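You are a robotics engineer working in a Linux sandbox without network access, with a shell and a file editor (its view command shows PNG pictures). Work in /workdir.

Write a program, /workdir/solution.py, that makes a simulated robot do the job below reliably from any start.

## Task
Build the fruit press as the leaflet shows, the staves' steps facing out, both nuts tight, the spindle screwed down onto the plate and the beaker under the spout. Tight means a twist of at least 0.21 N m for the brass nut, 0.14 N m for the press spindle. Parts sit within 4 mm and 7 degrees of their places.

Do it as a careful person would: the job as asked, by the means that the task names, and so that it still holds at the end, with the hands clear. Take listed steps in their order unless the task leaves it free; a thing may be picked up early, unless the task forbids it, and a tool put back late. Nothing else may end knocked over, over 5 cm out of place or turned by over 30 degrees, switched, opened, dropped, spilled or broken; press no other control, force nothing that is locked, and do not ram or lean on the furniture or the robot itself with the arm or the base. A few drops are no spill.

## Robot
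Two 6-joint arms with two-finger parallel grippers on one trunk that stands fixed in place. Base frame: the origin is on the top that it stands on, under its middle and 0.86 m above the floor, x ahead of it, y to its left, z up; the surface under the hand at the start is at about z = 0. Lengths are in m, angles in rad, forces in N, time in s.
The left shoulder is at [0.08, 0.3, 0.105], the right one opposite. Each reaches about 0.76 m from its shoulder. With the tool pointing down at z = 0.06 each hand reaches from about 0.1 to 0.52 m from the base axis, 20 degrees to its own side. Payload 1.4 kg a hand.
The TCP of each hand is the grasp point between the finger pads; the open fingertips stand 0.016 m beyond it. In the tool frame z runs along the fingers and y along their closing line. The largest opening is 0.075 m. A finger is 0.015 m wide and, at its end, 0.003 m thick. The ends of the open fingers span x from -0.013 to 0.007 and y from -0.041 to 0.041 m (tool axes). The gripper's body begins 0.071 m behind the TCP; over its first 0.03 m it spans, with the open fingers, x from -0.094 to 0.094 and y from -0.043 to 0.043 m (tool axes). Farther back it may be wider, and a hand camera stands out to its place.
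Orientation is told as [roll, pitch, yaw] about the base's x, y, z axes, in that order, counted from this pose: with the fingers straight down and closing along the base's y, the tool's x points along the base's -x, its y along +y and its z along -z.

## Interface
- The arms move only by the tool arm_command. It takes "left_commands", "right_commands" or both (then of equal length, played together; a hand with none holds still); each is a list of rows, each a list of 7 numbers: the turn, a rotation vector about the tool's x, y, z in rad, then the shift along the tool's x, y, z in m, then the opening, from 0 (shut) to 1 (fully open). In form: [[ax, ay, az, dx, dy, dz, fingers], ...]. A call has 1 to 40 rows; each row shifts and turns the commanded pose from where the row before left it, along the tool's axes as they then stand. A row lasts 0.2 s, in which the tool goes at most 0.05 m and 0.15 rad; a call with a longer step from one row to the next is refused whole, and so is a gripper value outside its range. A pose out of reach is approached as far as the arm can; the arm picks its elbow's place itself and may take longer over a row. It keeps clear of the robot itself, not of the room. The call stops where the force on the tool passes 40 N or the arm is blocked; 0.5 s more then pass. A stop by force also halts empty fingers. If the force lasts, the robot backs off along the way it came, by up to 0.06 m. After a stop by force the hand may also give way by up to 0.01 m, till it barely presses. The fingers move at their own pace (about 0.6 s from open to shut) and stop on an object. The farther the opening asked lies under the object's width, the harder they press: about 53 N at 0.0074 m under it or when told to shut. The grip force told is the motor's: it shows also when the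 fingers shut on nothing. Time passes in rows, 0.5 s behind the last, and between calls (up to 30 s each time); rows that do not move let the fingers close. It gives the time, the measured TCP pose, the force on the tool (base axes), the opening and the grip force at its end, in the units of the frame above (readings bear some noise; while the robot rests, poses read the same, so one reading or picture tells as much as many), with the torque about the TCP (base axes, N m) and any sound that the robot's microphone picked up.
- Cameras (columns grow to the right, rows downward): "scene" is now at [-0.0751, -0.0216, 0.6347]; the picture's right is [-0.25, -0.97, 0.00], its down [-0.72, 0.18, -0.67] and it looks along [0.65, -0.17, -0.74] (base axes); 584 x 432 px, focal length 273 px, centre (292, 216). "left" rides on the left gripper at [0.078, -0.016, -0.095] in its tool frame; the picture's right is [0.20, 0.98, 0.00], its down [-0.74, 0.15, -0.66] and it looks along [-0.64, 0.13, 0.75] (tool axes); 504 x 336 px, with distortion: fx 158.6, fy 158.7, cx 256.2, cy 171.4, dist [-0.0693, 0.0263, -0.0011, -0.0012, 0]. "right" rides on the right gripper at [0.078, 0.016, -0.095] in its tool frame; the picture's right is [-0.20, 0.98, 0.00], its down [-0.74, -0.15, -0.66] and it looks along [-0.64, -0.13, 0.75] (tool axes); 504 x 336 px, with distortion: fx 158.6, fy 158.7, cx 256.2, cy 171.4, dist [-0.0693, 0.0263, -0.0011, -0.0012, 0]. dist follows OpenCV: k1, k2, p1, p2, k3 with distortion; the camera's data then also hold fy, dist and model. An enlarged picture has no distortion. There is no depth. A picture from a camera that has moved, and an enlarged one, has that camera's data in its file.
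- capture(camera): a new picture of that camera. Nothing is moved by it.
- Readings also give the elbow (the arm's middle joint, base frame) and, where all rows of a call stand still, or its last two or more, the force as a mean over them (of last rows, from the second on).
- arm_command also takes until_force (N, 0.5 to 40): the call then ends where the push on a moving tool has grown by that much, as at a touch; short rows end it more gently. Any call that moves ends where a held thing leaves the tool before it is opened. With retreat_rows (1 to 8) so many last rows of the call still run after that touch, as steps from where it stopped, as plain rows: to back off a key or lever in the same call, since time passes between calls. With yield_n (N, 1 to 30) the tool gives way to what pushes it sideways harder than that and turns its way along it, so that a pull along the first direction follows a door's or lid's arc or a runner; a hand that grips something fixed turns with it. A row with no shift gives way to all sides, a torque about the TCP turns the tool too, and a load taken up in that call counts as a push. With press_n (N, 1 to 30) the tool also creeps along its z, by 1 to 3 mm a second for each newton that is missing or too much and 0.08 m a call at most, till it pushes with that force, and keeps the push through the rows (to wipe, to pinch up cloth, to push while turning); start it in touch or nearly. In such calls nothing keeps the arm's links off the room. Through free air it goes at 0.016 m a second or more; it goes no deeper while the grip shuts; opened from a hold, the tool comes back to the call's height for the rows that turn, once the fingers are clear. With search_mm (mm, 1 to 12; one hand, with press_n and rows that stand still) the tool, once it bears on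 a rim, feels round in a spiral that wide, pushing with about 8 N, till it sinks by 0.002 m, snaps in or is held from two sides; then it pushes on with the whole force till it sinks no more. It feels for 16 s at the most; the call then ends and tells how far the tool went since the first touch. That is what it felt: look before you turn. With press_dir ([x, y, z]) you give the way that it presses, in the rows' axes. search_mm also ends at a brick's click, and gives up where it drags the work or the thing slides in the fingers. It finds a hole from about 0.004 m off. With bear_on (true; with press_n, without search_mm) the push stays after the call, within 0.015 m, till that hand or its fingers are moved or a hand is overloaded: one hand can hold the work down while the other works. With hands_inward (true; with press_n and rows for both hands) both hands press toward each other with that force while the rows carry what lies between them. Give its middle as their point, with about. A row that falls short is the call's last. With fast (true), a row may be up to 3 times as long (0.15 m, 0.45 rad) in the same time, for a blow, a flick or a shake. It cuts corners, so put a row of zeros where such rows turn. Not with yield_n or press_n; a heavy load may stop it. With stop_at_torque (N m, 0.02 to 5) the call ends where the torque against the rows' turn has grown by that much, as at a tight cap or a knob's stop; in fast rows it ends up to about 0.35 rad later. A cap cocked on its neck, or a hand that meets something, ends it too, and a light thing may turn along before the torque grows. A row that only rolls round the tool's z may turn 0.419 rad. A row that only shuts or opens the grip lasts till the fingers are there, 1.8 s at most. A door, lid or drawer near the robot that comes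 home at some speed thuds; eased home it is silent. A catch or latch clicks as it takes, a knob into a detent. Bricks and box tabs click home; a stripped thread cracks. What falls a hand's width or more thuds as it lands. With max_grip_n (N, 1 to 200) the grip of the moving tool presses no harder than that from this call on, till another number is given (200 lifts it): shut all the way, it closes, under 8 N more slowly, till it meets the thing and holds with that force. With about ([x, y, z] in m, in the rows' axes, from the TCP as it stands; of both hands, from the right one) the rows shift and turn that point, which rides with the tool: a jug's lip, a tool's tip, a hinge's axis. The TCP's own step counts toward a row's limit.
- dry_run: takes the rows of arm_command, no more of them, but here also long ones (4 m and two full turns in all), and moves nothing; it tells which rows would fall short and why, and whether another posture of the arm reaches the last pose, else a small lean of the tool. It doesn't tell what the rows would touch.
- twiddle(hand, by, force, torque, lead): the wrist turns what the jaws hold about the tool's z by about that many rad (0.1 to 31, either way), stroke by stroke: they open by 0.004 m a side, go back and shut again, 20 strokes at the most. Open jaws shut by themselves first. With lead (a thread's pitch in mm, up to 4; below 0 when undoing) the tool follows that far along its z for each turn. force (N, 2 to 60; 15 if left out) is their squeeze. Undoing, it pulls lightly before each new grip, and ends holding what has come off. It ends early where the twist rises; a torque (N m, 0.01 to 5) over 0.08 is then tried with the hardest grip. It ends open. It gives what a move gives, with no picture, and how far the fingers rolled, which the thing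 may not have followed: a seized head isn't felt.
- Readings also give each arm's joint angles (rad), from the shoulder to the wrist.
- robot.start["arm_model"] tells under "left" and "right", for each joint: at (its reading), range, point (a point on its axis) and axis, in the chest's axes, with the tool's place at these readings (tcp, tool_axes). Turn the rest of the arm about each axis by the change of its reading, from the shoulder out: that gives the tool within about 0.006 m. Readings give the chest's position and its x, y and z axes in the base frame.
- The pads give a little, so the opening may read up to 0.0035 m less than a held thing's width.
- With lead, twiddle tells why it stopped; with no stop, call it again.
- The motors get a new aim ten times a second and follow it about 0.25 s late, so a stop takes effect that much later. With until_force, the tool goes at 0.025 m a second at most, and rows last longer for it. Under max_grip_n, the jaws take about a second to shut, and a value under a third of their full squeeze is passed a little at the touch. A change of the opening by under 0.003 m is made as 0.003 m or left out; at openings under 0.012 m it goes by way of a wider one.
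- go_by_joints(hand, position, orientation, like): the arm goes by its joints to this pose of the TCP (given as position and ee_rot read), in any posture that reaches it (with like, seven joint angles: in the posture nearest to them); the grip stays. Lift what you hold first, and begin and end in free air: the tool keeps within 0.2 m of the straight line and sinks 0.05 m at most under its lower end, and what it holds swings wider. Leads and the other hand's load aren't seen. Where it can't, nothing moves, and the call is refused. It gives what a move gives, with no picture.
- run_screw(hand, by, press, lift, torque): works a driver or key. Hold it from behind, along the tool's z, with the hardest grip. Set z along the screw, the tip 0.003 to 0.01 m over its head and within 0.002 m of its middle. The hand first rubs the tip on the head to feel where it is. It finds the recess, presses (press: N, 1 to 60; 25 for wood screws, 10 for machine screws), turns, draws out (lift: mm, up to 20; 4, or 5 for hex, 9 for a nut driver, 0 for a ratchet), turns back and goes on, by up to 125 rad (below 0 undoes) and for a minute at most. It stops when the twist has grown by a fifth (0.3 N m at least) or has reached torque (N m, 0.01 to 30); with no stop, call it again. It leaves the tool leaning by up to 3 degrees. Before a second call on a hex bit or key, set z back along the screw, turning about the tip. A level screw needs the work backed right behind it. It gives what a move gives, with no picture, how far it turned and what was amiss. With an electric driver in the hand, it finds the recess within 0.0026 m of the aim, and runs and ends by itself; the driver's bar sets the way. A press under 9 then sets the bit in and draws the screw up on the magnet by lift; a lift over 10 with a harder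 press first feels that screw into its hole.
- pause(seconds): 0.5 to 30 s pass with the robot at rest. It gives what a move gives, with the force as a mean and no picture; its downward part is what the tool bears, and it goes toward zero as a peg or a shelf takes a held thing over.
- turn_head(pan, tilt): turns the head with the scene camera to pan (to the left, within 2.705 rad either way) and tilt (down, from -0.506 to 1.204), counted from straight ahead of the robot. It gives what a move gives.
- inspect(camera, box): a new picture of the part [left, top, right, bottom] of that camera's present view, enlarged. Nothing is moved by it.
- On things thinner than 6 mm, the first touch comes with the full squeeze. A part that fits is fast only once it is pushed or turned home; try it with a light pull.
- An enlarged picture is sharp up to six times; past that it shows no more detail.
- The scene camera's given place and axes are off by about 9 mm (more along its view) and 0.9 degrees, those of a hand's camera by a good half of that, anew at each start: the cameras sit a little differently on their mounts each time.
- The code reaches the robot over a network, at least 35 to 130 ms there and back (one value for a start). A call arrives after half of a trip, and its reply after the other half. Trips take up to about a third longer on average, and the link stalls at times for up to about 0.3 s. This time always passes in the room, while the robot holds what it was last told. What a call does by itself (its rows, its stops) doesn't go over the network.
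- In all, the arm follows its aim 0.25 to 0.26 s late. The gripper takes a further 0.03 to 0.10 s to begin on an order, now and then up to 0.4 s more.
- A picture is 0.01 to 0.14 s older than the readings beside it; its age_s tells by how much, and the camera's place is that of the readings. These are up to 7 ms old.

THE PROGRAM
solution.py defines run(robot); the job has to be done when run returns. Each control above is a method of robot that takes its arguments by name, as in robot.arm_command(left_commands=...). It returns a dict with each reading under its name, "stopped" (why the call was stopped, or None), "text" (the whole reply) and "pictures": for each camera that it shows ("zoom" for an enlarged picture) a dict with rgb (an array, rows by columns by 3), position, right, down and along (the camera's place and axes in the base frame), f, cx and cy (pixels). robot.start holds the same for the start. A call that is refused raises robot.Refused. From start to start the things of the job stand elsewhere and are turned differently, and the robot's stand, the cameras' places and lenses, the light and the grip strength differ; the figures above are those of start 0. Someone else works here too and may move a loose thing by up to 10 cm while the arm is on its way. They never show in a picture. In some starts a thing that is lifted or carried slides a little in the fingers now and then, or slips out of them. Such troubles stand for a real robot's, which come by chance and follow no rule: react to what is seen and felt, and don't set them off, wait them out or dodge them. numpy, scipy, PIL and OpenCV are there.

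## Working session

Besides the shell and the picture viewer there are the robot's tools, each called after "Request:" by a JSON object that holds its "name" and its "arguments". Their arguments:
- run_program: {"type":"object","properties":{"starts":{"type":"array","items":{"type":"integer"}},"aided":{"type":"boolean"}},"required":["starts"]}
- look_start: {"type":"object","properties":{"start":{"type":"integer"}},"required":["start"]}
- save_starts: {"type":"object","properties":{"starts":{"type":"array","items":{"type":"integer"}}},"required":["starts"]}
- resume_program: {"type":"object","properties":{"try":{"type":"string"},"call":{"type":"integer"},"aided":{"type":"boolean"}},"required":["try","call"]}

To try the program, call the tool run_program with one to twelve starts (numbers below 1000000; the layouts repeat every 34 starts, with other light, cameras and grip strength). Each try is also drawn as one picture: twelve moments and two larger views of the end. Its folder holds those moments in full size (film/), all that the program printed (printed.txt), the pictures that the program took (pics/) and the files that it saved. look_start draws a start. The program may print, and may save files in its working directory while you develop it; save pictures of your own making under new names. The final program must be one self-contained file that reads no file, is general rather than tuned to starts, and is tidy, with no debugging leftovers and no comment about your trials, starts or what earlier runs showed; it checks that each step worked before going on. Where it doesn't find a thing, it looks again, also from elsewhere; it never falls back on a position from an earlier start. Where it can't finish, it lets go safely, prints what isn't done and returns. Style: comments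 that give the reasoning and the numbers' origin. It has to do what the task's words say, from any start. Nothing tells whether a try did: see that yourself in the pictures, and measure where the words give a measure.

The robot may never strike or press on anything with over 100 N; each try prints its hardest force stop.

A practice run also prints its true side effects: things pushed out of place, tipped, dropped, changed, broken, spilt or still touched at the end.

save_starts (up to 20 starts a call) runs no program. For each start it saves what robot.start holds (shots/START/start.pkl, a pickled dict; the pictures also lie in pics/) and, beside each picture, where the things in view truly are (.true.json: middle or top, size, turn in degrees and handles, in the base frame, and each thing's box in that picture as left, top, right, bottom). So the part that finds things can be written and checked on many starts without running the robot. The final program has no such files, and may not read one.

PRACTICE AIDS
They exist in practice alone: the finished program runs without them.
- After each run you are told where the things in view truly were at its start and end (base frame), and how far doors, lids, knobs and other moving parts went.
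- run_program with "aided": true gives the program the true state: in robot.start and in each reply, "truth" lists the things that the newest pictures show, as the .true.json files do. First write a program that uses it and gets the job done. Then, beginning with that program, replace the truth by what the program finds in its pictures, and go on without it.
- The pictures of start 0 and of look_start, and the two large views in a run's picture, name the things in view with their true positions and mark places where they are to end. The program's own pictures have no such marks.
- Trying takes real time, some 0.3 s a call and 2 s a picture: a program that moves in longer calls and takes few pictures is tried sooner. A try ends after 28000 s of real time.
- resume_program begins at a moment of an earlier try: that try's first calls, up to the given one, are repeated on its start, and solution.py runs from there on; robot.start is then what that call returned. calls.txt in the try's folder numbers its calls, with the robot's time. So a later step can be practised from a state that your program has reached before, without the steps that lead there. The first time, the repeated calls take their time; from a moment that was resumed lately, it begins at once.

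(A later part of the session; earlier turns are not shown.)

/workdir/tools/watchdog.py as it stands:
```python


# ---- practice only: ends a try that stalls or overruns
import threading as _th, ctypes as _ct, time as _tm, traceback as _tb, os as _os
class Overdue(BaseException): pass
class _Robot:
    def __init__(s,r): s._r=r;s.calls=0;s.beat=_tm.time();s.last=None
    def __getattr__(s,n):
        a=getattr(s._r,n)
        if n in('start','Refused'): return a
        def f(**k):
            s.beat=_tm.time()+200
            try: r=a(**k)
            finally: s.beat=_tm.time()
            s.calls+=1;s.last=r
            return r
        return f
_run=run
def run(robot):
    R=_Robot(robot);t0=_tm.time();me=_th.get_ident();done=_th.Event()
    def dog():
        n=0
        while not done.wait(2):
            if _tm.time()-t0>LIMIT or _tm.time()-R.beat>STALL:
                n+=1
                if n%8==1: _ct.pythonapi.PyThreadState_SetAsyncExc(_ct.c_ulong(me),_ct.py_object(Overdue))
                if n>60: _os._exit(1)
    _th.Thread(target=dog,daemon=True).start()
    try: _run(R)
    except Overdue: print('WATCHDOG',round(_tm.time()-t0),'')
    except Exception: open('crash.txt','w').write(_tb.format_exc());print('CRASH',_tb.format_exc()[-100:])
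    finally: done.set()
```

```bash
cd /workdir && cat exp/m3.py && cat tools/dev.py tools/build.py
```

```text
def which(robot):
    import glob
    for f in glob.glob('/workdir/shots/*/start.pkl'):
        if np.allclose(_pk.load(open(f, 'rb'))['pictures']['scene']['position'], robot.start['pictures']['scene']['position']): return int(f.split('/')[-2])
class J(Job):
    def longest_stroke(self, arm, thing, way, table):
        offsets = rot_z(np.arange(72 // len(thing.alike)) * 5 * DEG)
        ease = self.ease(arm, thing, way @ offsets[:, None], [g._replace(liking=1) for g in table], SPARE)
        runs = [np.zeros(len(table))]
        for row in np.tile(ease.swapaxes(0, 1).reshape(72, -1), (2, 1)):
            runs.append((runs[-1] + 1) * (row > 0.25))
        k, g = np.unravel_index(np.argmax(runs[1:]), (144, len(table)))
        return (runs[k + 1][g] - 1) * 5 * DEG, table[g]._replace(tool=rot_z(k * 5 * DEG) @ table[g].tool)

    def arc(self, arm, tool, a, b, pace):
        share = np.cumsum([0.3, 0.65] + [1] * int(abs(b - a) / pace) + [0.6, 0.2])
        postures = arm.posture_for(np.array([tool(a + (b - a) * s) for s in share / share[-1]]))
        postures = postures[np.minimum.accumulate(joint_room(arm.readings_at(postures))) > 0.02]
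        return arm.aims_along(postures) if len(postures) else []

    def screw(self, things, at, mouth, foot, pitch, grip_n, tight):
        def put_in(arm, goal):
            thing = arm.held; up = shift(z=mouth - foot); I = np.eye(4)
            def tool(h, angle=0.0): return self.stand.pose @ shift(z=h) @ up @ goal @ rot_z(-angle) @ inv(thing.value)
            self.watch_joint(arm, I, 1)
            mark('over ' + thing.name)
            for attempt in range(4):
                self.line_up(arm, tool, I, 0.5 * MM, attempt)
                for _ in range(2):
                    self.send(arm, between(arm.aim, shift(z=-7 * MM) @ arm.aim, 2 * MM)); arm.strain(2); self.watch_joint(arm, I, 0.3)
                h = (inv(self.stand.pose) @ thing.pose)[2, 3] - mouth; note('RESTS AT', h * 1e3)
                try: self.send(arm, self.arc(arm, lambda a: tool(h - 7 * MM, a), 0, 80 * DEG, 0.07), stop_at_torque=0.3)
                except Stopped: pass
                a = yaw_of(inv(thing.pose) @ self.stand.pose @ goal)
                arm.strain(2); self.unsettle(self.stand, .2); self.watch_joint(arm, I, 0.5)
                z = arm.pose[2, 3]; h = (inv(self.stand.pose) @ thing.pose)[2, 3] - mouth
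                self.send(arm, between(arm.aim, shift(z=forward(arm.hand, arm.readings)[2, 3] - arm.aim[2, 3] + 14 * MM) @ arm.aim, 4 * MM))
                note('PULL', h * 1e3, (arm.pose[2, 3] - z) * 1e3); arm.strain(2); self.watch_joint(arm, I, 0.5)
                if arm.pose[2, 3] - z < 4 * MM or attempt and h < -MM: break
                self.send(arm, self.arc(arm, lambda a: tool(0.012, a), a, 0, 0.13))
            self.send(arm, between(arm.aim, shift(z=-16 * MM) @ arm.aim, 4 * MM))
            self.let_go(arm, self.stand, SPARE)
            self.watch([self.stand, thing], thing.corners(), ['scene', arm.hand])
            mark('started ' + thing.name)
            self.run_down(thing, at, foot, pitch, grip_n, tight)
        up = shift(z=mouth - foot)
        self.install(things, at @ shift(z=foot), [up @ shift(z=ABOVE), *(up @ rot_z(-np.arange(0, 81, 20) * DEG)), up], put_in)

    def run_down(self, thing, at, foot, pitch, grip_n, tight):
        way = self.stand.pose @ at @ np.array([shift(z=thing.value[2, 3] + 0.012), shift(z=foot)])
        table = [g for g in GRIPS[thing.name] if abs(g.tool[1, 2]) < 0.01 and g.tool[0, 2] > 0.3 and g.tool[2, 2] < -.1]
        (span, grip), arm = max(((self.longest_stroke(a, thing, way, table), a) for a in self.arms.values()), key=lambda s: s[0][0])
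        note('STROKE', arm.hand, span / DEG, np.arccos(-grip.tool[2, 2]) / DEG)
        def tool(a): return self.stand.pose @ at @ shift(z=max(thing.value[2, 3] - pitch * a / 6.28, foot)) @ rot_z(-a) @ grip.tool
        def angle(): return wrapped(yaw_of(grip.tool @ inv(arm.pose) @ self.stand.pose) - 1) + 1
        self.park(self.other(arm)); self.rise(arm); arm.opening = grip.width + SPARE + 4 * MM
        self.travel(arm, arm.posture_for(shift(z=0.012) @ tool(0)))
        self.slide(arm, tool(0), PINCH); stops = 0
        for n in range(int(1.3 * max(thing.value[2, 3] - foot, 0) / pitch * 6.28 / span) + 3):
            self.settle(arm, tool(0), PINCH, 2 * MM)
            self.shut(arm, thing, grip.width, grip_n)
            try: self.send(arm, self.arc(arm, tool, 0, span, 0.135), stop_at_torque=0.15); stop = ''
            except Stopped: stop = 'STOP'
            a = angle(); m = self.miss(arm, tool(a), PINCH) * U; M = self.reply[arm.hand + '_wrist_torque']
            self.send(arm, [grip.width + SPARE + 4 * MM] + self.arc(arm, tool, a, 0, 0.135))
            S = self.stand.pose
            self.unsettle(self.stand, 0.15); thing.loosen(spread((0.2, 0.2, 0 if thing.round else 20), (0.1, 0.1, pitch / MM / 3)))
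            self.watch([self.stand, thing], cloud(thing.corners().mean(0), 0.04), ['scene', arm.hand] if n % 3 == 0 else [arm.hand])
            note('TURN', n, stop, '%.0f' % (a / DEG), 'left %.2f' % ((thing.value[2, 3] - foot) * 1e3), 'Mz', M[2], 'miss', m, 'stand', (gap(S, self.stand.pose) * U)[2:5])
            stops += bool(stop) and thing.value[2, 3] - foot < 2 * MM
            if n % 4 == 3: mark('turn')
            if stops: break
        mark('down ' + thing.name)
        self.rise(arm)

def run(robot):
    j = begin(J, robot); k = which(robot)
    j.survey()
    L, R = j.arms.values()
    for arm in (L, R):
        j.park(j.other(arm)); j.calibrate(arm)
    j.find([p for p in j.parts if not p.found])
    for p in j.parts[11:]: note('FOUND', p.name, p.found, (inv(j.mats[1].pose) @ p.pose)[:3, 3] * 1e3, lean_of(p.pose) / DEG)
    mark('calibrated')
    g = {1: 8, 4: 15, 6: 25, 10: 8, 11: 15, 12: 25, 13: 12, 14: 12}[k]
    for step in (j.fit_sieve, j.fit_plate, j.fit_beam,
                 lambda: j.screw([n for n in j.nuts if n not in j.seats], shift(y=-POST_Y * MM), STUD_TOP * MM, (POST_TOP + BEAM_HEIGHT) * MM, NUT_PITCH * MM, g, .3),
                 lambda: j.screw([j.spindle], np.eye(4), (POST_TOP + BUSH_HEIGHT) * MM, PLATE_SEAT[2, 3] + PLATE_HEIGHT * MM, SPINDLE_PITCH * MM, g * .6, .2)):
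        try: step()
        except Trouble as e:
            print(e)
            if j.beam not in j.seats: break


# ---- practice only: logging, overlays, saved states
import pickle as _pk, time as _time, os as _o
np.set_printoptions(precision=1, suppress=True, linewidth=220)
cv2.setNumThreads(1)
U = np.array([1 / DEG] * 3 + [1000] * 3)
_T0 = _time.time()
_J = []
def note(*a):
    j = _J[0]
    with open('log.txt', 'a') as f: print('%d %.0f/%.0f/%.0f' % (j.robot.calls, j.reply['time'], _time.time() - _T0, _time.process_time()), *a, file=f)
def overlay(B, v, things):
    im = cv2.convertScaleAbs(v.rgb[..., ::-1], alpha=1.1)
    for o, _, t in B.belief.sights([v], things, 0):
        for u in np.rint(o.uv).astype(int): im[u[1], u[0]] = (0, 0, 255) if t.name != 'stand' else (255, 0, 255)
    return im
def state_of(j):
    F = j.belief.frames
    def enc(v):
        if isinstance(v, Frame): return ('F', F.index(v))
        if isinstance(v, list): return ('L', [enc(x) for x in v])
        if isinstance(v, dict): return ('D', [(enc(k), enc(x)) for k, x in v.items()])
        return ('V', v)
    keep = 'down barred slack value parent found readings torques width aim opening held seat'.split()
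    return dict(P=j.belief.P.copy(), calls=j.robot.calls, frames=[{k: enc(getattr(f, k)) for k in keep if hasattr(f, k)} for f in F],
                job={k: enc(getattr(j, k)) for k in ('lost', 'seats')})
def set_state(j, s):
    F = j.belief.frames
    def dec(v): return F[v[1]] if v[0] == 'F' else [dec(x) for x in v[1]] if v[0] == 'L' else {dec(k): dec(x) for k, x in v[1]} if v[0] == 'D' else v[1]
    j.belief.P = s['P'].copy()
    for f, d in zip(F, s['frames']):
        for k, v in d.items(): setattr(f, k, dec(v))
    for k, v in s['job'].items(): setattr(j, k, dec(v))
def mark(name):
    j = _J[0]; j.take_in(j.robot.pause(seconds=0.5)); note('MARK', name)
    _pk.dump(state_of(j), open('state_%d.pkl' % j.robot.calls, 'wb'))
def begin(cls, robot):
    """A fresh job, or the saved one when resuming."""
    if RESUME and robot.start['time'] > 1:
        now = robot.start; d = _o.path.dirname(RESUME)
        robot.start = _pk.load(open(d + '/start.pkl', 'rb')); j = cls(robot); s = _pk.load(open(RESUME, 'rb'))
        set_state(j, s); robot.calls = s['calls']; j.take_in(now)
    else: j = cls(robot)
    _pk.dump(robot.start, open('start.pkl', 'wb')); _J[:] = [j]
    return j
def wrap(cls, name):
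    def deco(f):
        old = getattr(cls, name); setattr(cls, name, lambda self, *a, **k: f(old, self, *a, **k))
    return deco
@wrap(Eyes, 'picture')
def _(old, self, name, box):
    v = old(self, name, box); v.call, v.name = self.robot.calls, name
    return v
@wrap(Belief, 'fit')
def _(old, self, views, things, *a, **k):
    self.last = old(self, views, things, *a, **k)
    return self.last
@wrap(Eyes, 'confirm')
def _(old, self, views, wanted, others=(), **k):
    if not _J: return old(self, views, wanted, others, **k)
    cam = views[-1].camera if views else self.head
    T = [inv(cam.pose) @ t.pose for t in wanted]
    if views and KEEP_LOOKS:
        s = state_of(self); s['P'] = s['P'].astype('f8'); F = self.belief.frames
        s.update(views=[(v.call, v.name) for v in views], wanted=[F.index(t) for t in wanted], others=[F.index(t) for t in others])
        _pk.dump(s, open('look_%04d.pkl' % views[-1].call, 'wb'))
    r = old(self, views, wanted, others, **k)
    note('look', ''.join(v.name[0] for v in views), 'MISSING' if r else '', ' '.join('%s %.2f/%d' % (t.name, *s) for t, s in self.belief.last.items() if t in wanted),
         '|', ' '.join('%.2f' % s[0] for t, s in self.belief.last.items() if t not in wanted), *[gap(cam.pose @ A, t.pose) * U for A, t in zip(T, wanted)])
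    if views and OVERLAYS:
        ims = [overlay(self, v, [*wanted, *others]) for v in views]; h = max(i.shape[0] for i in ims)
        cv2.imwrite('o_%04d.jpg' % views[-1].call, np.hstack([np.pad(i, ((0, h - i.shape[0]), (0, 0), (0, 0))) for i in ims]), [1, 93])
    return r
@wrap(Motion, 'send')
def _(old, self, arm, aims, **o):
    q0 = arm.readings; r = ''
    try: return old(self, arm, aims, **o)
    except Stopped as e: r = str(e)[:300]; raise
    finally:
        R = self.reply; h = arm.hand
        extra = [l for l in R['text'].split('\n') if not l.startswith(('time', 'left_', 'right_', 'chest', 'head')) and 'joints allow' not in l]
        if _J:
            import sys; f = sys._getframe(2); who = f.f_code.co_name + '<' + f.f_back.f_code.co_name
            p = (inv(self.stand.pose) @ (arm.held.pose if arm.held else arm.pose @ PINCH))[:3, 3]
            note(' ', h[0], who, len(aims), {k: (np.round(v, 2).tolist()) for k, v in o.items() if k != 'press_dir'} or '', 'at', p * 1e3, 'lead', gap(forward(h, arm.readings), arm.aim) * U, 'F', R[h + '_force'], 'M', R[h + '_wrist_torque'], 'w %.1f' % (arm.width * 1e3), R[h + '_gripper_force'], r, ' '.join(extra)[:300] if not r else '')
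            with open('sends.txt', 'a') as f: print(self.robot.calls, SIDE[h], int(bool(arm.held)), *np.r_[q0, arm.readings, inverse(h, arm.aim), R[h + '_wrist_torque'], R[h + '_force']].round(5), file=f)
@wrap(Motion, 'slide')
def _(old, self, arm, tool, point=np.eye(4), *a, **k):
    old(self, arm, tool, point, *a, **k); note('     miss', self.miss(arm, tool, point) * U)
@wrap(Motion, 'sink')
def _(old, self, arm, *a):
    r = old(self, arm, *a); note('   SINK', np.r_[a[0][2, 3], a[2:]] * 1e3, 'behind %.1f' % (r * 1e3)); return r
@wrap(Planner, 'plan')
def _(old, self, things, places):
    t, m = old(self, things, places); z = m.grip.tool[:3, 2]
    note('PLAN', t.name, self.parts.index(t), m.arm.hand, 'score %.2f' % m.score, 'home' if m.home else 'spot %s' % (m.place[-1][:3, 3] * 1e3), 'w %.0f tilt %.0f' % (m.grip.width * 1e3, np.arccos(-z[2]) / DEG), (m.grip.tool @ PINCH)[:3, 3] * 1e3)
    return t, m
@wrap(Hands, 'watch_joint')
def _(old, self, arm, point, slip):
    old(self, arm, point, slip); t = arm.held; T = inv(self.stand.pose @ self.goal) @ t.pose @ point
    note('JOINT', slip, t.name, np.r_[T[:2, 2], yaw_of(T), T[:3, 3]] * U, 'pinch', (inv(t.value) @ PINCH)[:3, 3] * 1e3)
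@wrap(Job, 'install')
def _(old, self, things, seat, *a):
    self.goal = seat; t0 = _time.time(); _N.clear(); old(self, things, seat, *a); t = list(self.seats)[-1]; T = inv(seat) @ t.value
    note('SEAT', t.name, np.r_[T[:2, 2], yaw_of(T), T[:3, 3]] * U); print(t.name[:3], '%ds' % (_time.time() - t0), ''.join(_N), end='; '); mark(t.name)
_N = []
def _count(cls, name, letter):
    wrap(cls, name)(lambda old, self, *a, **k: (_N.append(letter), old(self, *a, **k))[1])
_count(Hands, 'pick', 'P'); _count(Hands, 'set_down', 'D'); _count(Hands, 'watch_joint', '.'); _count(Eyes, 'find', 'F')
@wrap(Trouble, '__init__')
def _(old, self, *a):
    old(self, *a)
    if _J: note('TROUBLE', *a); _N.append('!')
@wrap(Motion, 'would_fall_short')
def _(old, self, arm, aims):
    r = old(self, arm, aims); note('   DRY', repr(self.robot.last['text'])[:400]); return r
"""build.py main.py [LIMIT] [resume state file]: dev build with logging + watchdog; 'final' as main gives the clean file."""
import sys,glob
src=''.join(open(f).read() for f in sorted(glob.glob('/workdir/src/[a-z]_*.py')))
if sys.argv[1]=='final': out=src.rstrip()+'\n'
else:
    head="import os\nfor _k in ('OMP_NUM_THREADS','OPENBLAS_NUM_THREADS'): os.environ[_k]='1'\n"
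    conf="\nLIMIT,STALL,RESUME,OVERLAYS,KEEP_LOOKS=%s,240,%r,True,True\n"%(sys.argv[2],sys.argv[3] if sys.argv[3:] else None)
    out=head+src+conf+open('/workdir/tools/dev.py').read()+open(sys.argv[1]).read()+open('/workdir/tools/watchdog.py').read()
compile(out,'s','exec');open('/workdir/solution.py','w').write(out)
```

```bash
cd /workdir && cat src/g_motion.py src/i_plan.py
```

```text
# ---------------------------------------------------------------- moving

FULL_WIDTH = 0.075
# Leaning back, clear of the other arm and of the head's view, with the hand's camera facing the stand.
PARK = np.array([-0.1, -0.9, 2.0, 1.15, 1.2, 0.0])


def between(A, B, stride=0.048):
    """Poses on the straight way from A to B, as many as the limits on a row ask for."""
    d = gap(A, B)
    count = int(max(norm(d[:3]) / 0.148, norm(d[3:]) / stride)) + 1
    return list(nudged(A, d * np.arange(1, count + 1)[:, None] / count))


def freedom(q):
    """Distance in rad from the joints' ends and from where the arm is hard to steer: with two of
    the wrist's axes in line, or with the wrist over the arm's foot."""
    lift, fore, pitch = np.moveaxis(np.cumsum(q[..., 1:4], -1), -1, 0)
    out = UPPER_ARM * np.sin(lift) + FOREARM[0] * np.cos(fore) + FOREARM[2] * np.sin(fore) + WRIST * np.sin(pitch)
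    return np.minimum(joint_room(q), np.nan_to_num(np.minimum(1.38 - abs(q[..., 4] - np.pi / 2), (out - 0.02) / 0.2)))


class Motion(Bench):
    def __init__(self, robot):
        super().__init__(robot)
        self.reply = robot.start

    def take_in(self, reply):
        self.reply = reply
        for arm in self.arms.values():
            arm.read(reply)

    def other(self, arm):
        return next(a for a in self.arms.values() if a is not arm)

    @staticmethod
    def rows(arm, aims):
        """Rows that command these poses in turn, where a number sets the opening; and how they end."""
        rows, T, opening = [], arm.aim, arm.opening
        for aim in aims:
            if np.ndim(aim) == 0:
                opening, aim = float(aim), T
            for goal in between(T, aim):
                step, T = inv(T) @ goal, goal
                rows.append(np.r_[turn_of(step[:3, :3]), step[:3, 3], min(opening / FULL_WIDTH, 1)].round(9).tolist())
        return rows, T, opening

    def send(self, arm, aims, **options):
        rows, arm.aim, arm.opening = self.rows(arm, aims)
        for i in range(0, len(rows), 40):
            self.take_in(self.robot.arm_command(**{arm.hand + "_commands": rows[i:i + 40]}, **options))
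            stop = self.reply["stopped"] or ("out of reach" if "out of reach" in self.reply["text"] else None)
            if stop:
                arm.aim = read_pose(self.reply, arm.hand)
                raise Stopped("the %s arm was stopped: %s" % (arm.hand, stop))

    def would_fall_short(self, arm, aims):
        rows = self.rows(arm, aims)[0][:40]
        return self.robot.dry_run(**{arm.hand + "_commands": rows})["text"]

    @staticmethod
    def paced(arm, corners):
        """Aims that go straight in joint space from corner to corner, easing in and out of each."""
        postures = []
        for a, b in zip(corners, corners[1:]):
            T = forward(arm.hand, np.linspace(a, b, 21))
            rows = [max(norm(d[:3]) / 0.135, norm(d[3:]) / 0.04, abs(b - a).max() / 20 / 0.18)
                    for d in map(gap, T, T[1:])]
            rows = np.r_[0, np.cumsum(rows)]
            pace = np.cumsum([0.4] + [1] * int(rows[-1] + 0.3) + [0.5, 0.15])
            share = np.interp(pace / pace[-1] * rows[-1], rows, np.linspace(0, 1, 21))
            postures += list(a + share[:, None] * (b - a))
        return arm.aims_along(np.array(postures))

    def obstacles(self, arm, without=(), parked=False):
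        """All that the arm must keep off. The robot swerves on its own where the hands come close,
        so the other hand is given a wide berth."""
        other = self.other(arm)
        frames = other.frames_at(PARK) if parked else other.frames
        balls = np.r_[arm_balls(frames), moved_balls(frames[6], np.array([[0, 0, -0.07, 0.1]]))] + [0, 0, 0, 0.02]
        return ([(thing.shape, thing.pose) for thing in self.fixed + self.parts
                 if thing.found and thing is not arm.held and thing not in without]
                + [(self.surroundings, self.mats[0].pose), (self.trunk, np.eye(4)), (ball_shape(balls), np.eye(4))])

    def room(self, arm, postures, width, obstacles, reach, laden=False):
        """For each posture the gap between the obstacles and the arm, with its load if laden."""
        frames, balls = arm.frames_at(postures), hand_balls(arm.hand, width)
        if laden and arm.held:
            balls = np.r_[balls, moved_balls(arm.held.value, arm.held.shape.skin())]
        return clearance(np.concatenate([moved_balls(frames[6], balls), arm_balls(frames)[:, 1:]], 1), obstacles, reach)

    def route(self, arm, goal, margin):
        """Corners of a way in joint space that keeps the margin, except close to its two ends."""
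        obstacles, rng = self.obstacles(arm), self.belief.rng
        ends, width = np.array([arm.posture, goal]), max(arm.width, arm.opening)
        at_ends = self.room(arm, ends, width, obstacles, margin, True) - 1.5 * MM
        if at_ends[1] < -6 * MM:
            raise Trouble("something is in the %s arm's way" % arm.hand)

        def length(a, b):
            return norm((b - a) * [0.45, 0.4, 0.35, 0.25, 0.2, 0.1], axis=-1)

        def free(a, b):
            way = np.linspace(a, b, int(length(a, b) / 0.012) + 3)
            needed = np.minimum((at_ends + 0.15 * length(ends, way[:, None])).min(1), margin)
            if arm.held is self.sieve and (arm.frames_at(way)[6] @ arm.held.value)[:, 2, 2].min() < np.cos(35 * DEG):
                return False
            return all((self.room(arm, way[k::3], width, obstacles, margin, True) >= needed[k::3]).all()
                       for k in (1, 2, 0))

        if free(*ends):
            return list(ends)
        trees = [[[ends[0]]], [[ends[1]]]]
        for k in range(500):
            branch = trees[k % 2][rng.integers(len(trees[k % 2]))]
            corner = branch[-1] + rng.uniform(0, 0.7) ** 2 * (ends[1 - k % 2] - branch[-1])
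            corner += rng.uniform(0, 0.35) * np.array([0, -0.6, -0.4, 0.1, 0, 0]) + rng.normal(size=6) * min(0.01 * k, 0.3)
            if freedom(corner) > 0.05 and free(branch[-1], corner):
                trees[k % 2].append(branch + [corner])
                rest = min(trees[1 - k % 2], key=lambda other: length(other[-1], corner))
                if free(corner, rest[-1]):
                    way = (branch + [corner] + rest[::-1])[::-1 if k % 2 else 1]
                    for i in range(len(way) - 2, 0, -1):
                        if free(way[i - 1], way[i + 1]):
                            del way[i]
                    return way
        raise Trouble("the %s arm finds no clear way" % arm.hand)

    def rise(self, arm):
        """Go straight up until hand and load are clear, or as far toward that as the arm can."""
        tools = pose(place=UP * np.arange(0, 0.1, 0.01)[:, None]) @ arm.pose
        postures = arm.posture_for(tools)
        postures = postures[np.minimum.accumulate(joint_room(arm.readings_at(postures))) > 0.01]
        if len(postures) > 1:
            best = self.room(arm, postures, arm.width, self.obstacles(arm), 7 * MM, True).argmax()
            if best:
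                self.slide(arm, tools[best])

    def travel(self, arm, posture, margin=0.018):
        if np.isnan(posture).any():
            raise Trouble("the %s arm is too short" % arm.hand)
        self.rise(arm)
        if abs(posture - arm.posture).max() < 0.02:
            return
        corners = self.route(arm, posture, margin)
        aims = self.paced(arm, corners)
        self.would_fall_short(arm, aims)
        arm.moved_to(arm.readings_at(corners[-2]))
        self.send(arm, aims)

    def park(self, arm):
        if abs(arm.posture - PARK).max() > 0.1:
            self.travel(arm, PARK, 0.025)

    @staticmethod
    def miss(arm, tool, point=np.eye(4)):
        """The nudge, at a point given as a pose in the tool's axes, that takes the tool to that pose."""
        return gap(arm.pose @ point, tool @ point)

    def aimed(self, arm, tool, point=np.eye(4), gain=1.0):
        """The command that takes the tool there. It keeps the lead by which the present command
        overcomes the joints' friction."""
        posture = arm.posture_for(nudged(arm.pose @ point, gain * self.miss(arm, tool, point)) @ inv(point))
        if np.isnan(posture).any():
            raise Trouble("the %s arm is too short" % arm.hand)
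        readings = arm.readings_at(posture)
        # A joint that turns back first has to cross its backlash.
        readings -= arm.slack_after(3 * (readings - arm.readings)) - arm.slack
        step = gap(forward(arm.hand, arm.readings) @ point, forward(arm.hand, readings) @ point)
        return nudged(arm.aim @ point, step) @ inv(point)

    def slide(self, arm, tool, point=np.eye(4), stride=0.015, gain=1.0):
        """Go straight to a nearby pose of the tool."""
        self.send(arm, between(arm.aim, self.aimed(arm, tool, point, gain), stride))

    def settle(self, arm, tool, point, tolerance):
        """Correct until the point is within tolerance of its goal, sideways. The joints stick and
        then jump, so each round makes up only a part of the miss."""
        for _ in range(7):
            miss = self.miss(arm, tool, point)
            if norm(miss[3:5]) < tolerance and abs(miss[5]) < 1.5 * MM and norm(miss[:3]) < 1.3 * DEG:
                return
            self.slide(arm, tool, point, gain=np.array([0.5, 0.5, 0.5, 0.8, 0.8, 0.6]))

    def sink(self, arm, step, point, stride, swing=0.0):
        """Command a step down, then circle up to swing wide; gives by how much the point stayed behind.
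        The joints give way with about 0.35 N a mm, which keeps the push light."""
        goal = step @ arm.pose
        aim = self.aimed(arm, goal, point)
        circling = [shift(*polar(swing * k / 18, 60 * k)) @ aim for k in (*range(7, 19), 0)]
        self.send(arm, between(arm.aim, aim, stride) + (circling if swing else []))
        behind = -self.miss(arm, goal, point)[5]
        if behind > 4 * MM:
            self.send(arm, [shift(z=(arm.pose - goal)[2, 3] - MM) @ aim])
        return behind


# ---------------------------------------------------------------- choosing how to carry a part

# A grip is the tool's pose in the part's axes, the part's width there and a liking from 0 to 1.
# A place is the list of poses that a part passes on its way in: the first in free air, the last at rest.
Grip = collections.namedtuple("Grip", "tool width liking")
Move = collections.namedtuple("Move", "score arm grip place home")
# The fingers come in by so much wider than the part, and from so high; they leave with less to spare.
SPARE, HOVER, RELEASE = 15 * MM, 25 * MM, 8 * MM


def grips(point, headings, tilts, best_tilt, width, liking=1.0):
    """Grips at a point (mm). The fingers lean from straight down toward a heading (degrees), and
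    close across it. The hand's camera hangs under them, or rides on top where the tilt is negative."""
    return [Grip(shift(*np.multiply(point, MM)) @ rot_z(heading * DEG) @ rot_y(-tilt * DEG) @ FINGERS_DOWN @ inv(PINCH),
                 width * MM, liking / (1 + ((tilt - best_tilt) / 50) ** 2)) for heading in headings for tilt in tilts]


# The wrist cannot point straight down at the press's height, so all grips are tilted.
GRIPS = {
    "stave": (grips((3, 0, 73), (90, -90), [*range(-30, 65, 5), -90, -60, -45, 80, 100, 120], 28, 8.7)
              + grips((2, 0, 72), (0, 180), range(-30, 61, 10), 30, 23.8, 0.5)
              + grips((-3, 0, 50), (0,), range(40, 141, 10), 60, 23.8, 0.3)
              + grips((3, 0, 50), (180,), range(40, 141, 10), 60, 23.8, 0.3)
              + grips((-3, 0, 50), (180,), range(-120, -29, 15), -45, 23.8, 0.3)
              + grips((3, 0, 50), (0,), range(-120, -29, 15), -45, 23.8, 0.3)),
    "hoop": grips((0, 69, 8), (90, -90), range(-40, 56, 5), 25, 7.6),
    "sieve": grips((0, 39.9, 76), (0, 180), range(10, 81, 10), 35, 3.4),
    "plate": grips((0, 0, 28), (0,), range(10, 81, 5), 30, 22),
    "beam": ([grip for y, liking in ((0, 1.0), (14, 0.9), (28, 0.8), (50, 0.5))
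              for grip in grips((0, y, 9), (90, -90), range(10, 66, 5), 40, 28.4, liking)]
             + grips((0, 0, 26.5), range(0, 180, 15), range(30, 51, 5), 35, 24.2, 0.4)),
    "nut": grips((0, 0, 12), (0,), range(10, 101, 5), 40, 28.2),
    "spindle": grips((0, 0, 83), range(0, 60, 15), range(-120, 121, 10), 60, 50),
    "beaker": grips((0, 0, 32), (0,), range(0, 61, 10), 30, 54) + grips((0, 25.4, 35), (0, 180), range(0, 51, 10), 25, 3.2, 0.6),
}


def from_above(T, height=HOVER):
    return np.stack([shift(z=height) @ T, T], -3)


class Planner(Eyes):
    def ease(self, arm, thing, places, table, spare):
        """For each place, each of the thing's alike turns and each grip of the table: from 0, where
        the arm cannot do it, to the grip's liking, where joints and fingers have room to spare."""
        tools = np.moveaxis(places[:, :, None, None] @ thing.alike[:, None] @ np.array([g.tool for g in table]), 1, 3)
        postures = arm.posture_for(tools)
        widths, likings = np.array([grip[1:] for grip in table]).T
        score, obstacles = np.zeros(tools.shape[:3]), self.obstacles(arm, [thing], True)
        for width in set(widths):
            ok = (freedom(postures).min(-1) > 0) & (widths == width)
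            if ok.any():
                free = freedom(arm.readings_at(postures[ok])).min(-1)
                room = np.concatenate([self.room(arm, some, width + spare, obstacles, 4 * MM) for some in np.array_split(
                    postures[ok].reshape(-1, 6), 1 + ok.sum() // 200)]).reshape(len(free), -1).min(-1)
                score[ok] = (1 - np.exp((0.04 - free).clip(None, 0) / 0.12)) * np.sqrt(room.clip(0) / (4 * MM))
                # Reaching far across is disliked, and so is a posture that has failed before.
                first = postures[ok][:, 0]
                score[ok] *= (1 - 0.4 * (first[:, 0] - 0.7).clip(0)) * 0.2 ** (cdist(first, arm.barred) < 0.25).sum(1)
        return score * likings

    def holds(self, thing):
        """For each arm the grips by which it has the thing or could take it, liked as they are easy."""
        if isinstance(thing.parent, Arm):
            return {thing.parent: [Grip(inv(thing.value), thing.parent.width, 1.0)]}
        table, holds = GRIPS[thing.name], {}
        lift = 2 * HOVER if thing is self.spindle and lean_of(thing.pose) < 0.5 else HOVER
        for arm in self.arms.values():
            ease = self.ease(arm, thing, from_above(thing.pose, lift)[None], table, SPARE)[0].T
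            holds[arm] = [Grip(thing.alike[e.argmax()] @ grip.tool, grip.width, e.max())
                          for grip, e in zip(table, ease) if e.any()]
        return holds

    def best_move(self, thing, holds, places, worth=None):
        """The easiest move to one of the places; those with a worth are stops on the way."""
        best = Move(0.0, None, None, None, False)
        for arm, table in holds.items():
            if table and len(places):
                score = self.ease(arm, thing, places, table, RELEASE if worth is None else SPARE)
                score *= 1 if worth is None else worth[:, None, None]
                p, a, g = np.unravel_index(score.argmax(), score.shape)
                if score.max() > best.score:
                    best = Move(score.max(), arm, table[g], places[p] @ thing.alike[a], worth is None)
        return best

    def spots(self, thing):
        """Free, flat places where the thing can be set down, upright or the way it last lay."""
        rng, height_at, count = self.belief.rng, self.heights(thing), 2500
        downs = [down for down, _ in RESTS[thing.name]]
        last = max(downs, key=lambda down: (thing.alike[:, :3, :3] @ down @ thing.down).max())
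        skin, obstacles = thing.shape.skin()[::4], self.obstacles(self.arms["left"], [thing])[:-1]
        spots = []
        for down in {downs[0], downs[0] if thing.round else last}:
            lying = resting(down) @ shift(*-thing.shape.middle())
            corners = np.concatenate([apply(lying, solid.corners) for solid in thing.shape.solids])
            footprint = np.mgrid[-1:1:9j, -1:1:9j, 0:1].reshape(3, -1).T * (abs(corners).max(0) + 8 * MM)
            floors = pose(place=rng.uniform((0.14, -0.42, 0), (0.46, 0.42, 0), (count, 3))) @ rot_z(rng.uniform(0, 7, count))
            ground = height_at(footprint @ np.swapaxes(floors[:, :3, :3], 1, 2) + floors[:, None, :3, 3])
            floors[:, 2, 3] = ground[:, 0] - corners[:, 2].min()
            poses = floors[(np.ptp(ground, axis=1) < MM) & (ground[:, 0] < (BOARD_TOP + 1) * MM)][:500] @ lying
            clear = clearance(moved_balls(shift(z=0.02) @ poses, skin), obstacles, 0.012) >= 0.012 if len(poses) else []
            spots += list(poses[clear][:max(240 // len(thing.alike), 25)])
        return from_above(np.reshape(spots, (-1, 4, 4)))

    def onward(self, thing, spots, places):
        """For each spot, how easily the thing then goes on to one of the places."""
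        worth = np.zeros(len(spots))
        for arm in self.arms.values() if len(spots) and len(places) else ():
            ease = self.ease(arm, thing, places, GRIPS[thing.name], RELEASE).max((0, 1))
            table = [GRIPS[thing.name][i]._replace(liking=ease[i]) for i in np.argsort(-ease)[:12] if ease[i] > 0]
            if table:
                worth = np.maximum(worth, self.ease(arm, thing, spots, table, SPARE).max((1, 2)))
        return worth

    def plan(self, things, places):
        """Which of the things to move next, and how: straight to one of the places or, where that is
        awkward, to a spot from which another grip or the other arm does better."""
        holds = {thing: self.holds(thing) for thing in things}
        moves = {thing: self.best_move(thing, holds[thing], places) for thing in things}
        chosen = max(things, key=lambda thing: moves[thing].score)
        if moves[chosen].score > 0.2:
            return chosen, moves[chosen]
        # The detour is spent on the one that is least likely to go straight anywhere else.
        likings = {thing: [grip.liking for table in holds[thing].values() for grip in table] for thing in things}
        thing = max(things, key=lambda thing: (min(max(likings[thing], default=0), 0.25), -sum(likings[thing])))
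        spots = self.spots(thing)
        for _ in range(2):
            worth = self.onward(thing, spots, places)
            relay = self.best_move(thing, holds[thing], spots[worth > 0], worth[worth > 0])
            if moves[chosen].score > 0.3 * relay.score:
                return chosen, moves[chosen]
            if relay.score > 0:
                return thing, relay
            places = spots[worth > 0.3 * worth.max(initial=0)][:40]
        raise Trouble("no grip takes the %s to its place" % thing.name)
```

```bash
cd /workdir && cat src/j_hands.py src/k_job.py
```

```text
# ---------------------------------------------------------------- picking and placing

# Going down, the loaded joints keep sliding, so nearly the whole sideways miss can be made up.
STEER = np.array([0.5, 0.5, 0.5, 0.9, 0.9, 1.0])
ABOVE = 18 * MM


class Hands(Planner):
    def pick(self, arm, thing, grip):
        def tool(height):
            return shift(z=height) @ thing.pose @ grip.tool

        self.park(self.other(arm))
        self.rise(arm)
        arm.opening = grip.width + SPARE
        self.travel(arm, arm.posture_for(tool(HOVER)))
        self.unsettle(thing, 0.3)
        self.watch([thing], thing.corners(), ["scene", arm.hand])
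        for height in (HOVER, 0.015, 0.007) if norm(self.miss(arm, tool(0))[3:5]) > 5 * MM else (0.015, 0.007):
            self.slide(arm, tool(height), PINCH, gain=STEER)
        self.watch([thing], thing.corners(), [arm.hand])
        self.slide(arm, tool(0.5 * MM), PINCH, gain=STEER)
        self.settle(arm, tool(0), PINCH, 1.2 * MM)
        self.shut(arm, thing, grip.width)
        thing.down, arm.held = -thing.pose[2, :3], thing
        # The pads centre and square the part; along them it stays where it was.
        slip = gap(PINCH, inv(arm.pose) @ tool(0) @ PINCH) * [0, 1, 0, 1, 0, 1]
        thing.put(arm, nudged(PINCH, slip) @ inv(grip.tool @ PINCH), spread(0.8, 0.4))
        self.slide(arm, shift(z=HOVER) @ arm.pose, stride=0.01)
        self.check_hold(arm)

    def shut(self, arm, thing, width, force=200):
        self.send(arm, [0.0], max_grip_n=force)
        if not -6 * MM < arm.width - width < 3.5 * MM or arm.width < 0.8 * MM:
            raise Trouble("the fingers missed the %s" % thing.name)

    def check_hold(self, arm):
        thing = arm.held
        if arm.width < 0.8 * MM:
            raise Trouble("the %s has slipped out" % thing.name)
        self.unsettle(thing, 1)
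        self.watch([thing], thing.corners(), ["scene", arm.hand])

    def let_go(self, arm, parent, spare):
        thing = arm.held
        thing.hand_to(parent)
        arm.held = None
        self.unsettle(thing, 0.7)
        self.send(arm, [arm.width + spare + MM])
        arm.strain(2)
        self.rise(arm)

    def regain(self, arm):
        """Find a part again that has swung round between the pads; False if it does not show."""
        thing, pinch = arm.held, arm.pose @ PINCH
        self.attend(self.other(arm), pinch[:3, 3], 0.2)
        views = self.views_of(cloud(pinch[:3, 3], 1.5 * thing.shape.radius()), [thing])
        swings = pinch @ rot_y(np.arange(-96, 97, 12) * DEG) @ inv(PINCH) @ thing.value
        shows = bool(views) and self.best_fit(thing, views, [(T, spread(5, 5)) for T in swings]) > SEEN
        thing.found = True
        thing.hand_to(arm)
        self.park(self.other(arm))
        return shows

    def set_down(self, arm, place, seen=True):
        thing = arm.held
        self.travel(arm, arm.posture_for(place[0] @ inv(thing.value)))
        if seen:
            self.check_hold(arm)
        for height in (0.016, 0.009, 0.004):
            self.slide(arm, shift(z=height) @ place[-1] @ inv(thing.value), thing.value, gain=STEER)
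        self.settle(arm, shift(z=0.004) @ place[-1] @ inv(thing.value), thing.value, 3 * MM)
        behind = 0.0
        for _ in range(10):
            behind += self.sink(arm, shift(z=-3 * MM), PINCH, 2 * MM)
            if behind > 3.5 * MM:
                break
        self.let_go(arm, None, SPARE)
        self.watch([thing], thing.corners(), ["scene", arm.hand])

    def watch_joint(self, arm, point, slip):
        """Place the held thing and the stand exactly, around the point where they are to meet."""
        thing = arm.held
        if arm.width < 0.8 * MM:
            raise Trouble("the %s has slipped out" % thing.name)
        self.unsettle(thing, slip)
        self.watch([self.stand, thing], np.r_[thing.corners(), cloud((thing.pose @ point)[:3, 3] - 0.01 * UP, 0.022)])

    def line_up(self, arm, tool, point, tolerance, attempt):
        """Bring the point of the held thing just over its opening; tool(h) has it h above the mouth.
        Should the pictures mislead, later attempts try a little to each side."""
        thing, aside = arm.held, shift(*polar(1.2 * MM * (attempt > 1), 137 * attempt))
        for h in (11 * MM, 6.5 * MM):
            self.slide(arm, aside @ tool(h), thing.value @ point, gain=STEER)
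        self.watch_joint(arm, point, 0.2)
        self.slide(arm, aside @ tool(3 * MM), thing.value @ point, gain=STEER)
        self.settle(arm, aside @ tool(2.5 * MM), thing.value @ point, tolerance)

    def insert(self, arm, path, point, depth, tolerance):
        """Put a point of the held thing that deep into its opening. path(h) is the thing's pose in
        the stand's axes while the point is h above the opening's mouth."""
        thing = arm.held

        def tool(h):
            return self.stand.pose @ path(h) @ inv(thing.value)

        def height():
            return -self.miss(arm, tool(0), thing.value @ point)[5]

        def down(by, stride, swing=0.0):
            return self.sink(arm, tool(height() - by) @ inv(tool(height())), thing.value @ point, stride, swing)

        caught = -min(3 * MM, 0.6 * depth)
        for attempt in range(9):
            if height() > caught:
                self.line_up(arm, tool, point, tolerance, attempt)
                down(height() + min(depth, 6 * MM), 2 * MM)
            if height() > caught or attempt:
                down(min(depth + height() + MM, 8 * MM), 4 * MM, 6 * MM * (height() > caught))
            for _ in range(6):
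                rest = depth + height()
                if height() > caught or rest < 0.5 * MM or down(min(rest + 3 * MM, 0.016), 4 * MM) > 6 * MM:
                    break
            arm.strain(3)
            self.unsettle(self.stand, 0.15)
            self.watch_joint(arm, point, 0.6)
            if height() < min(caught, 1.8 * MM - depth):
                return
            if height() < caught:
                down((10 + 3 * attempt) * MM, 4 * MM, 6 * MM)
        raise Trouble("the %s does not go in" % thing.name)


# ---------------------------------------------------------------- the job

HOOP_SEAT = shift(z=(SLOT_FLOOR + STEP_HEIGHT) * MM) @ rot_z(np.pi / 2)
SIEVE_SEAT, PLATE_SEAT = shift(z=RING_TOP * MM), shift(z=(RING_TOP + MASH_HEIGHT) * MM)
BEAM_SEAT, BEAKER_SEAT = shift(z=POST_TOP * MM), shift(BEAKER_X * MM, 0, BOARD_TOP * MM)
STAVE_TOP, SIEVE_TOP = (SLOT_FLOOR + STAVE_HEIGHT) * MM, (RING_TOP + 82) * MM


class Job(Hands):
    def sits(self, thing, seat):
        """Whether it is safely within the 4 mm and 7 degrees that the task allows."""
        T, middle = inv(self.stand.pose @ seat) @ thing.pose, thing.shape.middle()
        turned = lean_of(T) if thing.round else norm(turn_of((T @ thing.alike)[:, :3, :3]), axis=1).min()
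        return thing.found and norm(apply(T, middle) - middle) < 3.5 * MM and turned < 6 * DEG

    def recover(self):
        """After a mishap: see what has become of a load, and free the fingers that carry nothing."""
        for arm in self.arms.values():
            if arm.held and arm.width < 0.8 * MM:
                self.lost.append(arm.held)
                arm.held.hand_to(None)
                arm.held = None
            if not arm.held and arm.opening < max(arm.width - 3 * MM, MM):
                self.send(arm, [arm.width + SPARE])
            self.rise(arm)
            if arm.held in self.lost:
                self.lost = [thing for thing in self.lost if thing is not arm.held]
                if not self.regain(arm):
                    self.put_away(arm)
        if self.stand in self.lost:
            self.review([self.stand])

    def put_away(self, arm):
        """Set a load down on any free spot, by feel."""
        move = self.best_move(arm.held, self.holds(arm.held), self.spots(arm.held))
        if move.score:
            self.set_down(arm, move.place, False)

    @staticmethod
    @contextlib.contextmanager
    def attempt(arm, tool):
        """What fails from this pose of the tool is next tried from another."""
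        try:
            yield
        except Trouble:
            arm.barred = np.r_[arm.barred, [np.nan_to_num(arm.posture_for(tool))]]
            raise

    def install(self, things, seat, way, put_in):
        """Bring one of the things to its seat, which is given in the stand's axes. The way lists
        poses in the seat's axes that must be within reach; put_in goes on from the first."""
        trouble = None
        for arm in self.arms.values():
            arm.barred = arm.barred[:1]
        for _ in range(10):
            try:
                if trouble:
                    self.recover()
                held = [thing for thing in things if isinstance(thing.parent, Arm)]
                if not held:
                    self.review(things, [self.stand.pose @ seat])
                    for thing in things:
                        if self.sits(thing, seat):
                            thing.hand_to(self.stand)
                            self.seats[thing] = seat
                            return
                trouble, places = None, self.stand.pose @ seat @ np.array(way)[None]
                thing, move = self.plan(held or [thing for thing in things if thing.found], places)
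                if not held:
                    with self.attempt(move.arm, shift(z=HOVER) @ thing.pose @ move.grip.tool):
                        self.pick(move.arm, thing, move.grip)
                    thing, move = self.plan([thing], places)
                self.park(self.other(move.arm))
                with self.attempt(move.arm, move.place[0] @ move.grip.tool):
                    if move.home:
                        self.travel(move.arm, move.arm.posture_for(move.place[0] @ inv(thing.value)))
                        put_in(move.arm, seat @ inv(places[0, -1]) @ move.place[-1])
                    else:
                        self.set_down(move.arm, move.place)
                if move.arm.held:
                    self.let_go(move.arm, self.stand, RELEASE)
                    self.watch([self.stand, thing], thing.corners(), ["scene", move.arm.hand])
            except Trouble as error:
                trouble = error
        raise trouble or Trouble("the %s does not come to sit in its place" % things[0].name)

    def lower_in(self, things, seat, mouth, tolerance):
        """Install a part that goes straight down into an opening, whose mouth is at that height."""
        depth = mouth - seat[2, 3]

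        def put_in(arm, goal):
            self.watch_joint(arm, np.eye(4), 1)
            self.insert(arm, lambda h: shift(z=depth + h) @ goal, np.eye(4), depth, tolerance)

        self.install(things, seat, [shift(z=depth + ABOVE), np.eye(4)], put_in)

    def fit_staves(self):
        # From far to near, so that those already in hide the next slot from neither camera.
        for slot in (4, 5, 3, 6, 7, 2, 8, 1, 9, 0)[len(self.seats):]:
            self.lower_in([stave for stave in self.staves if stave not in self.seats], slot_pose(slot),
                          RING_TOP * MM, 0.5 * MM)

    def fit_hoop(self):
        self.lower_in([self.hoop], HOOP_SEAT, STAVE_TOP, MM)

    def fit_sieve(self):
        self.lower_in([self.sieve], SIEVE_SEAT, STAVE_TOP, MM)

    def fit_plate(self):
        self.lower_in([self.plate], shift(*apply(self.sieve.value, 0.07 * UP)[:2]) @ PLATE_SEAT, SIEVE_TOP, MM)

    def fit_beam(self):
        """It goes on aslant, one hole at a time: the first stud then is a pivot for finding the second."""
        depth, first_in = (STUD_TOP - POST_TOP) * MM, 5 * MM

        def put_in(arm, goal):
            def slanted(first, first_height, second_height):
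                slope = (first_height - second_height) / (2 * first[1, 3])
                return goal @ first @ shift(z=depth + first_height) @ rot_x(slope) @ inv(first)

            def comfort(first):
                tool = self.stand.pose @ slanted(first, 0.012, 0.024) @ inv(self.beam.value)
                nearness = np.sign(first[1, 3] * (inv(self.beam.value) @ PINCH)[1, 3])
                return min(freedom(arm.readings_at(arm.posture_for(tool))), 0.08) + 0.005 * nearness

            near = max((shift(y=end * POST_Y * MM) for end in (1, -1)), key=comfort)
            self.attend(self.other(arm), apply(self.stand.pose, UP * STUD_TOP * MM), 0.18)
            self.watch_joint(arm, near, 1)
            self.insert(arm, lambda h: slanted(near, h, h + 2.4 * first_in), near, first_in, 0.5 * MM)
            self.insert(arm, lambda h: slanted(near, min(h, -first_in), h), inv(near), depth, 0.5 * MM)

        self.install([self.beam], BEAM_SEAT, [shift(z=depth + ABOVE), np.eye(4)], put_in)

    def set_beaker(self):
        """The spout is too low to lift it over the guide, so it slides in from the open end."""
        def put_in(arm, goal):
            def tool(back, height):
                return self.stand.pose @ shift(-back, 0, height) @ goal @ inv(self.beaker.value)

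            self.watch_joint(arm, np.eye(4), 1)
            for height in (0.012, 0.005):
                self.slide(arm, tool(0.04, height), self.beaker.value, gain=STEER)
            self.watch_joint(arm, np.eye(4), 0.2)
            for back in (0.028, 0.016, 0.006, 0.001):
                self.slide(arm, tool(back, 0.003), self.beaker.value, 0.006, STEER)
            self.settle(arm, tool(0.0005, 0.003), self.beaker.value, 1.2 * MM)
            self.sink(arm, shift(z=-6 * MM), PINCH, 2 * MM)

        self.install([self.beaker], BEAKER_SEAT, [shift(-0.04, 0, 0.025), shift(-0.04), np.eye(4)], put_in)
```

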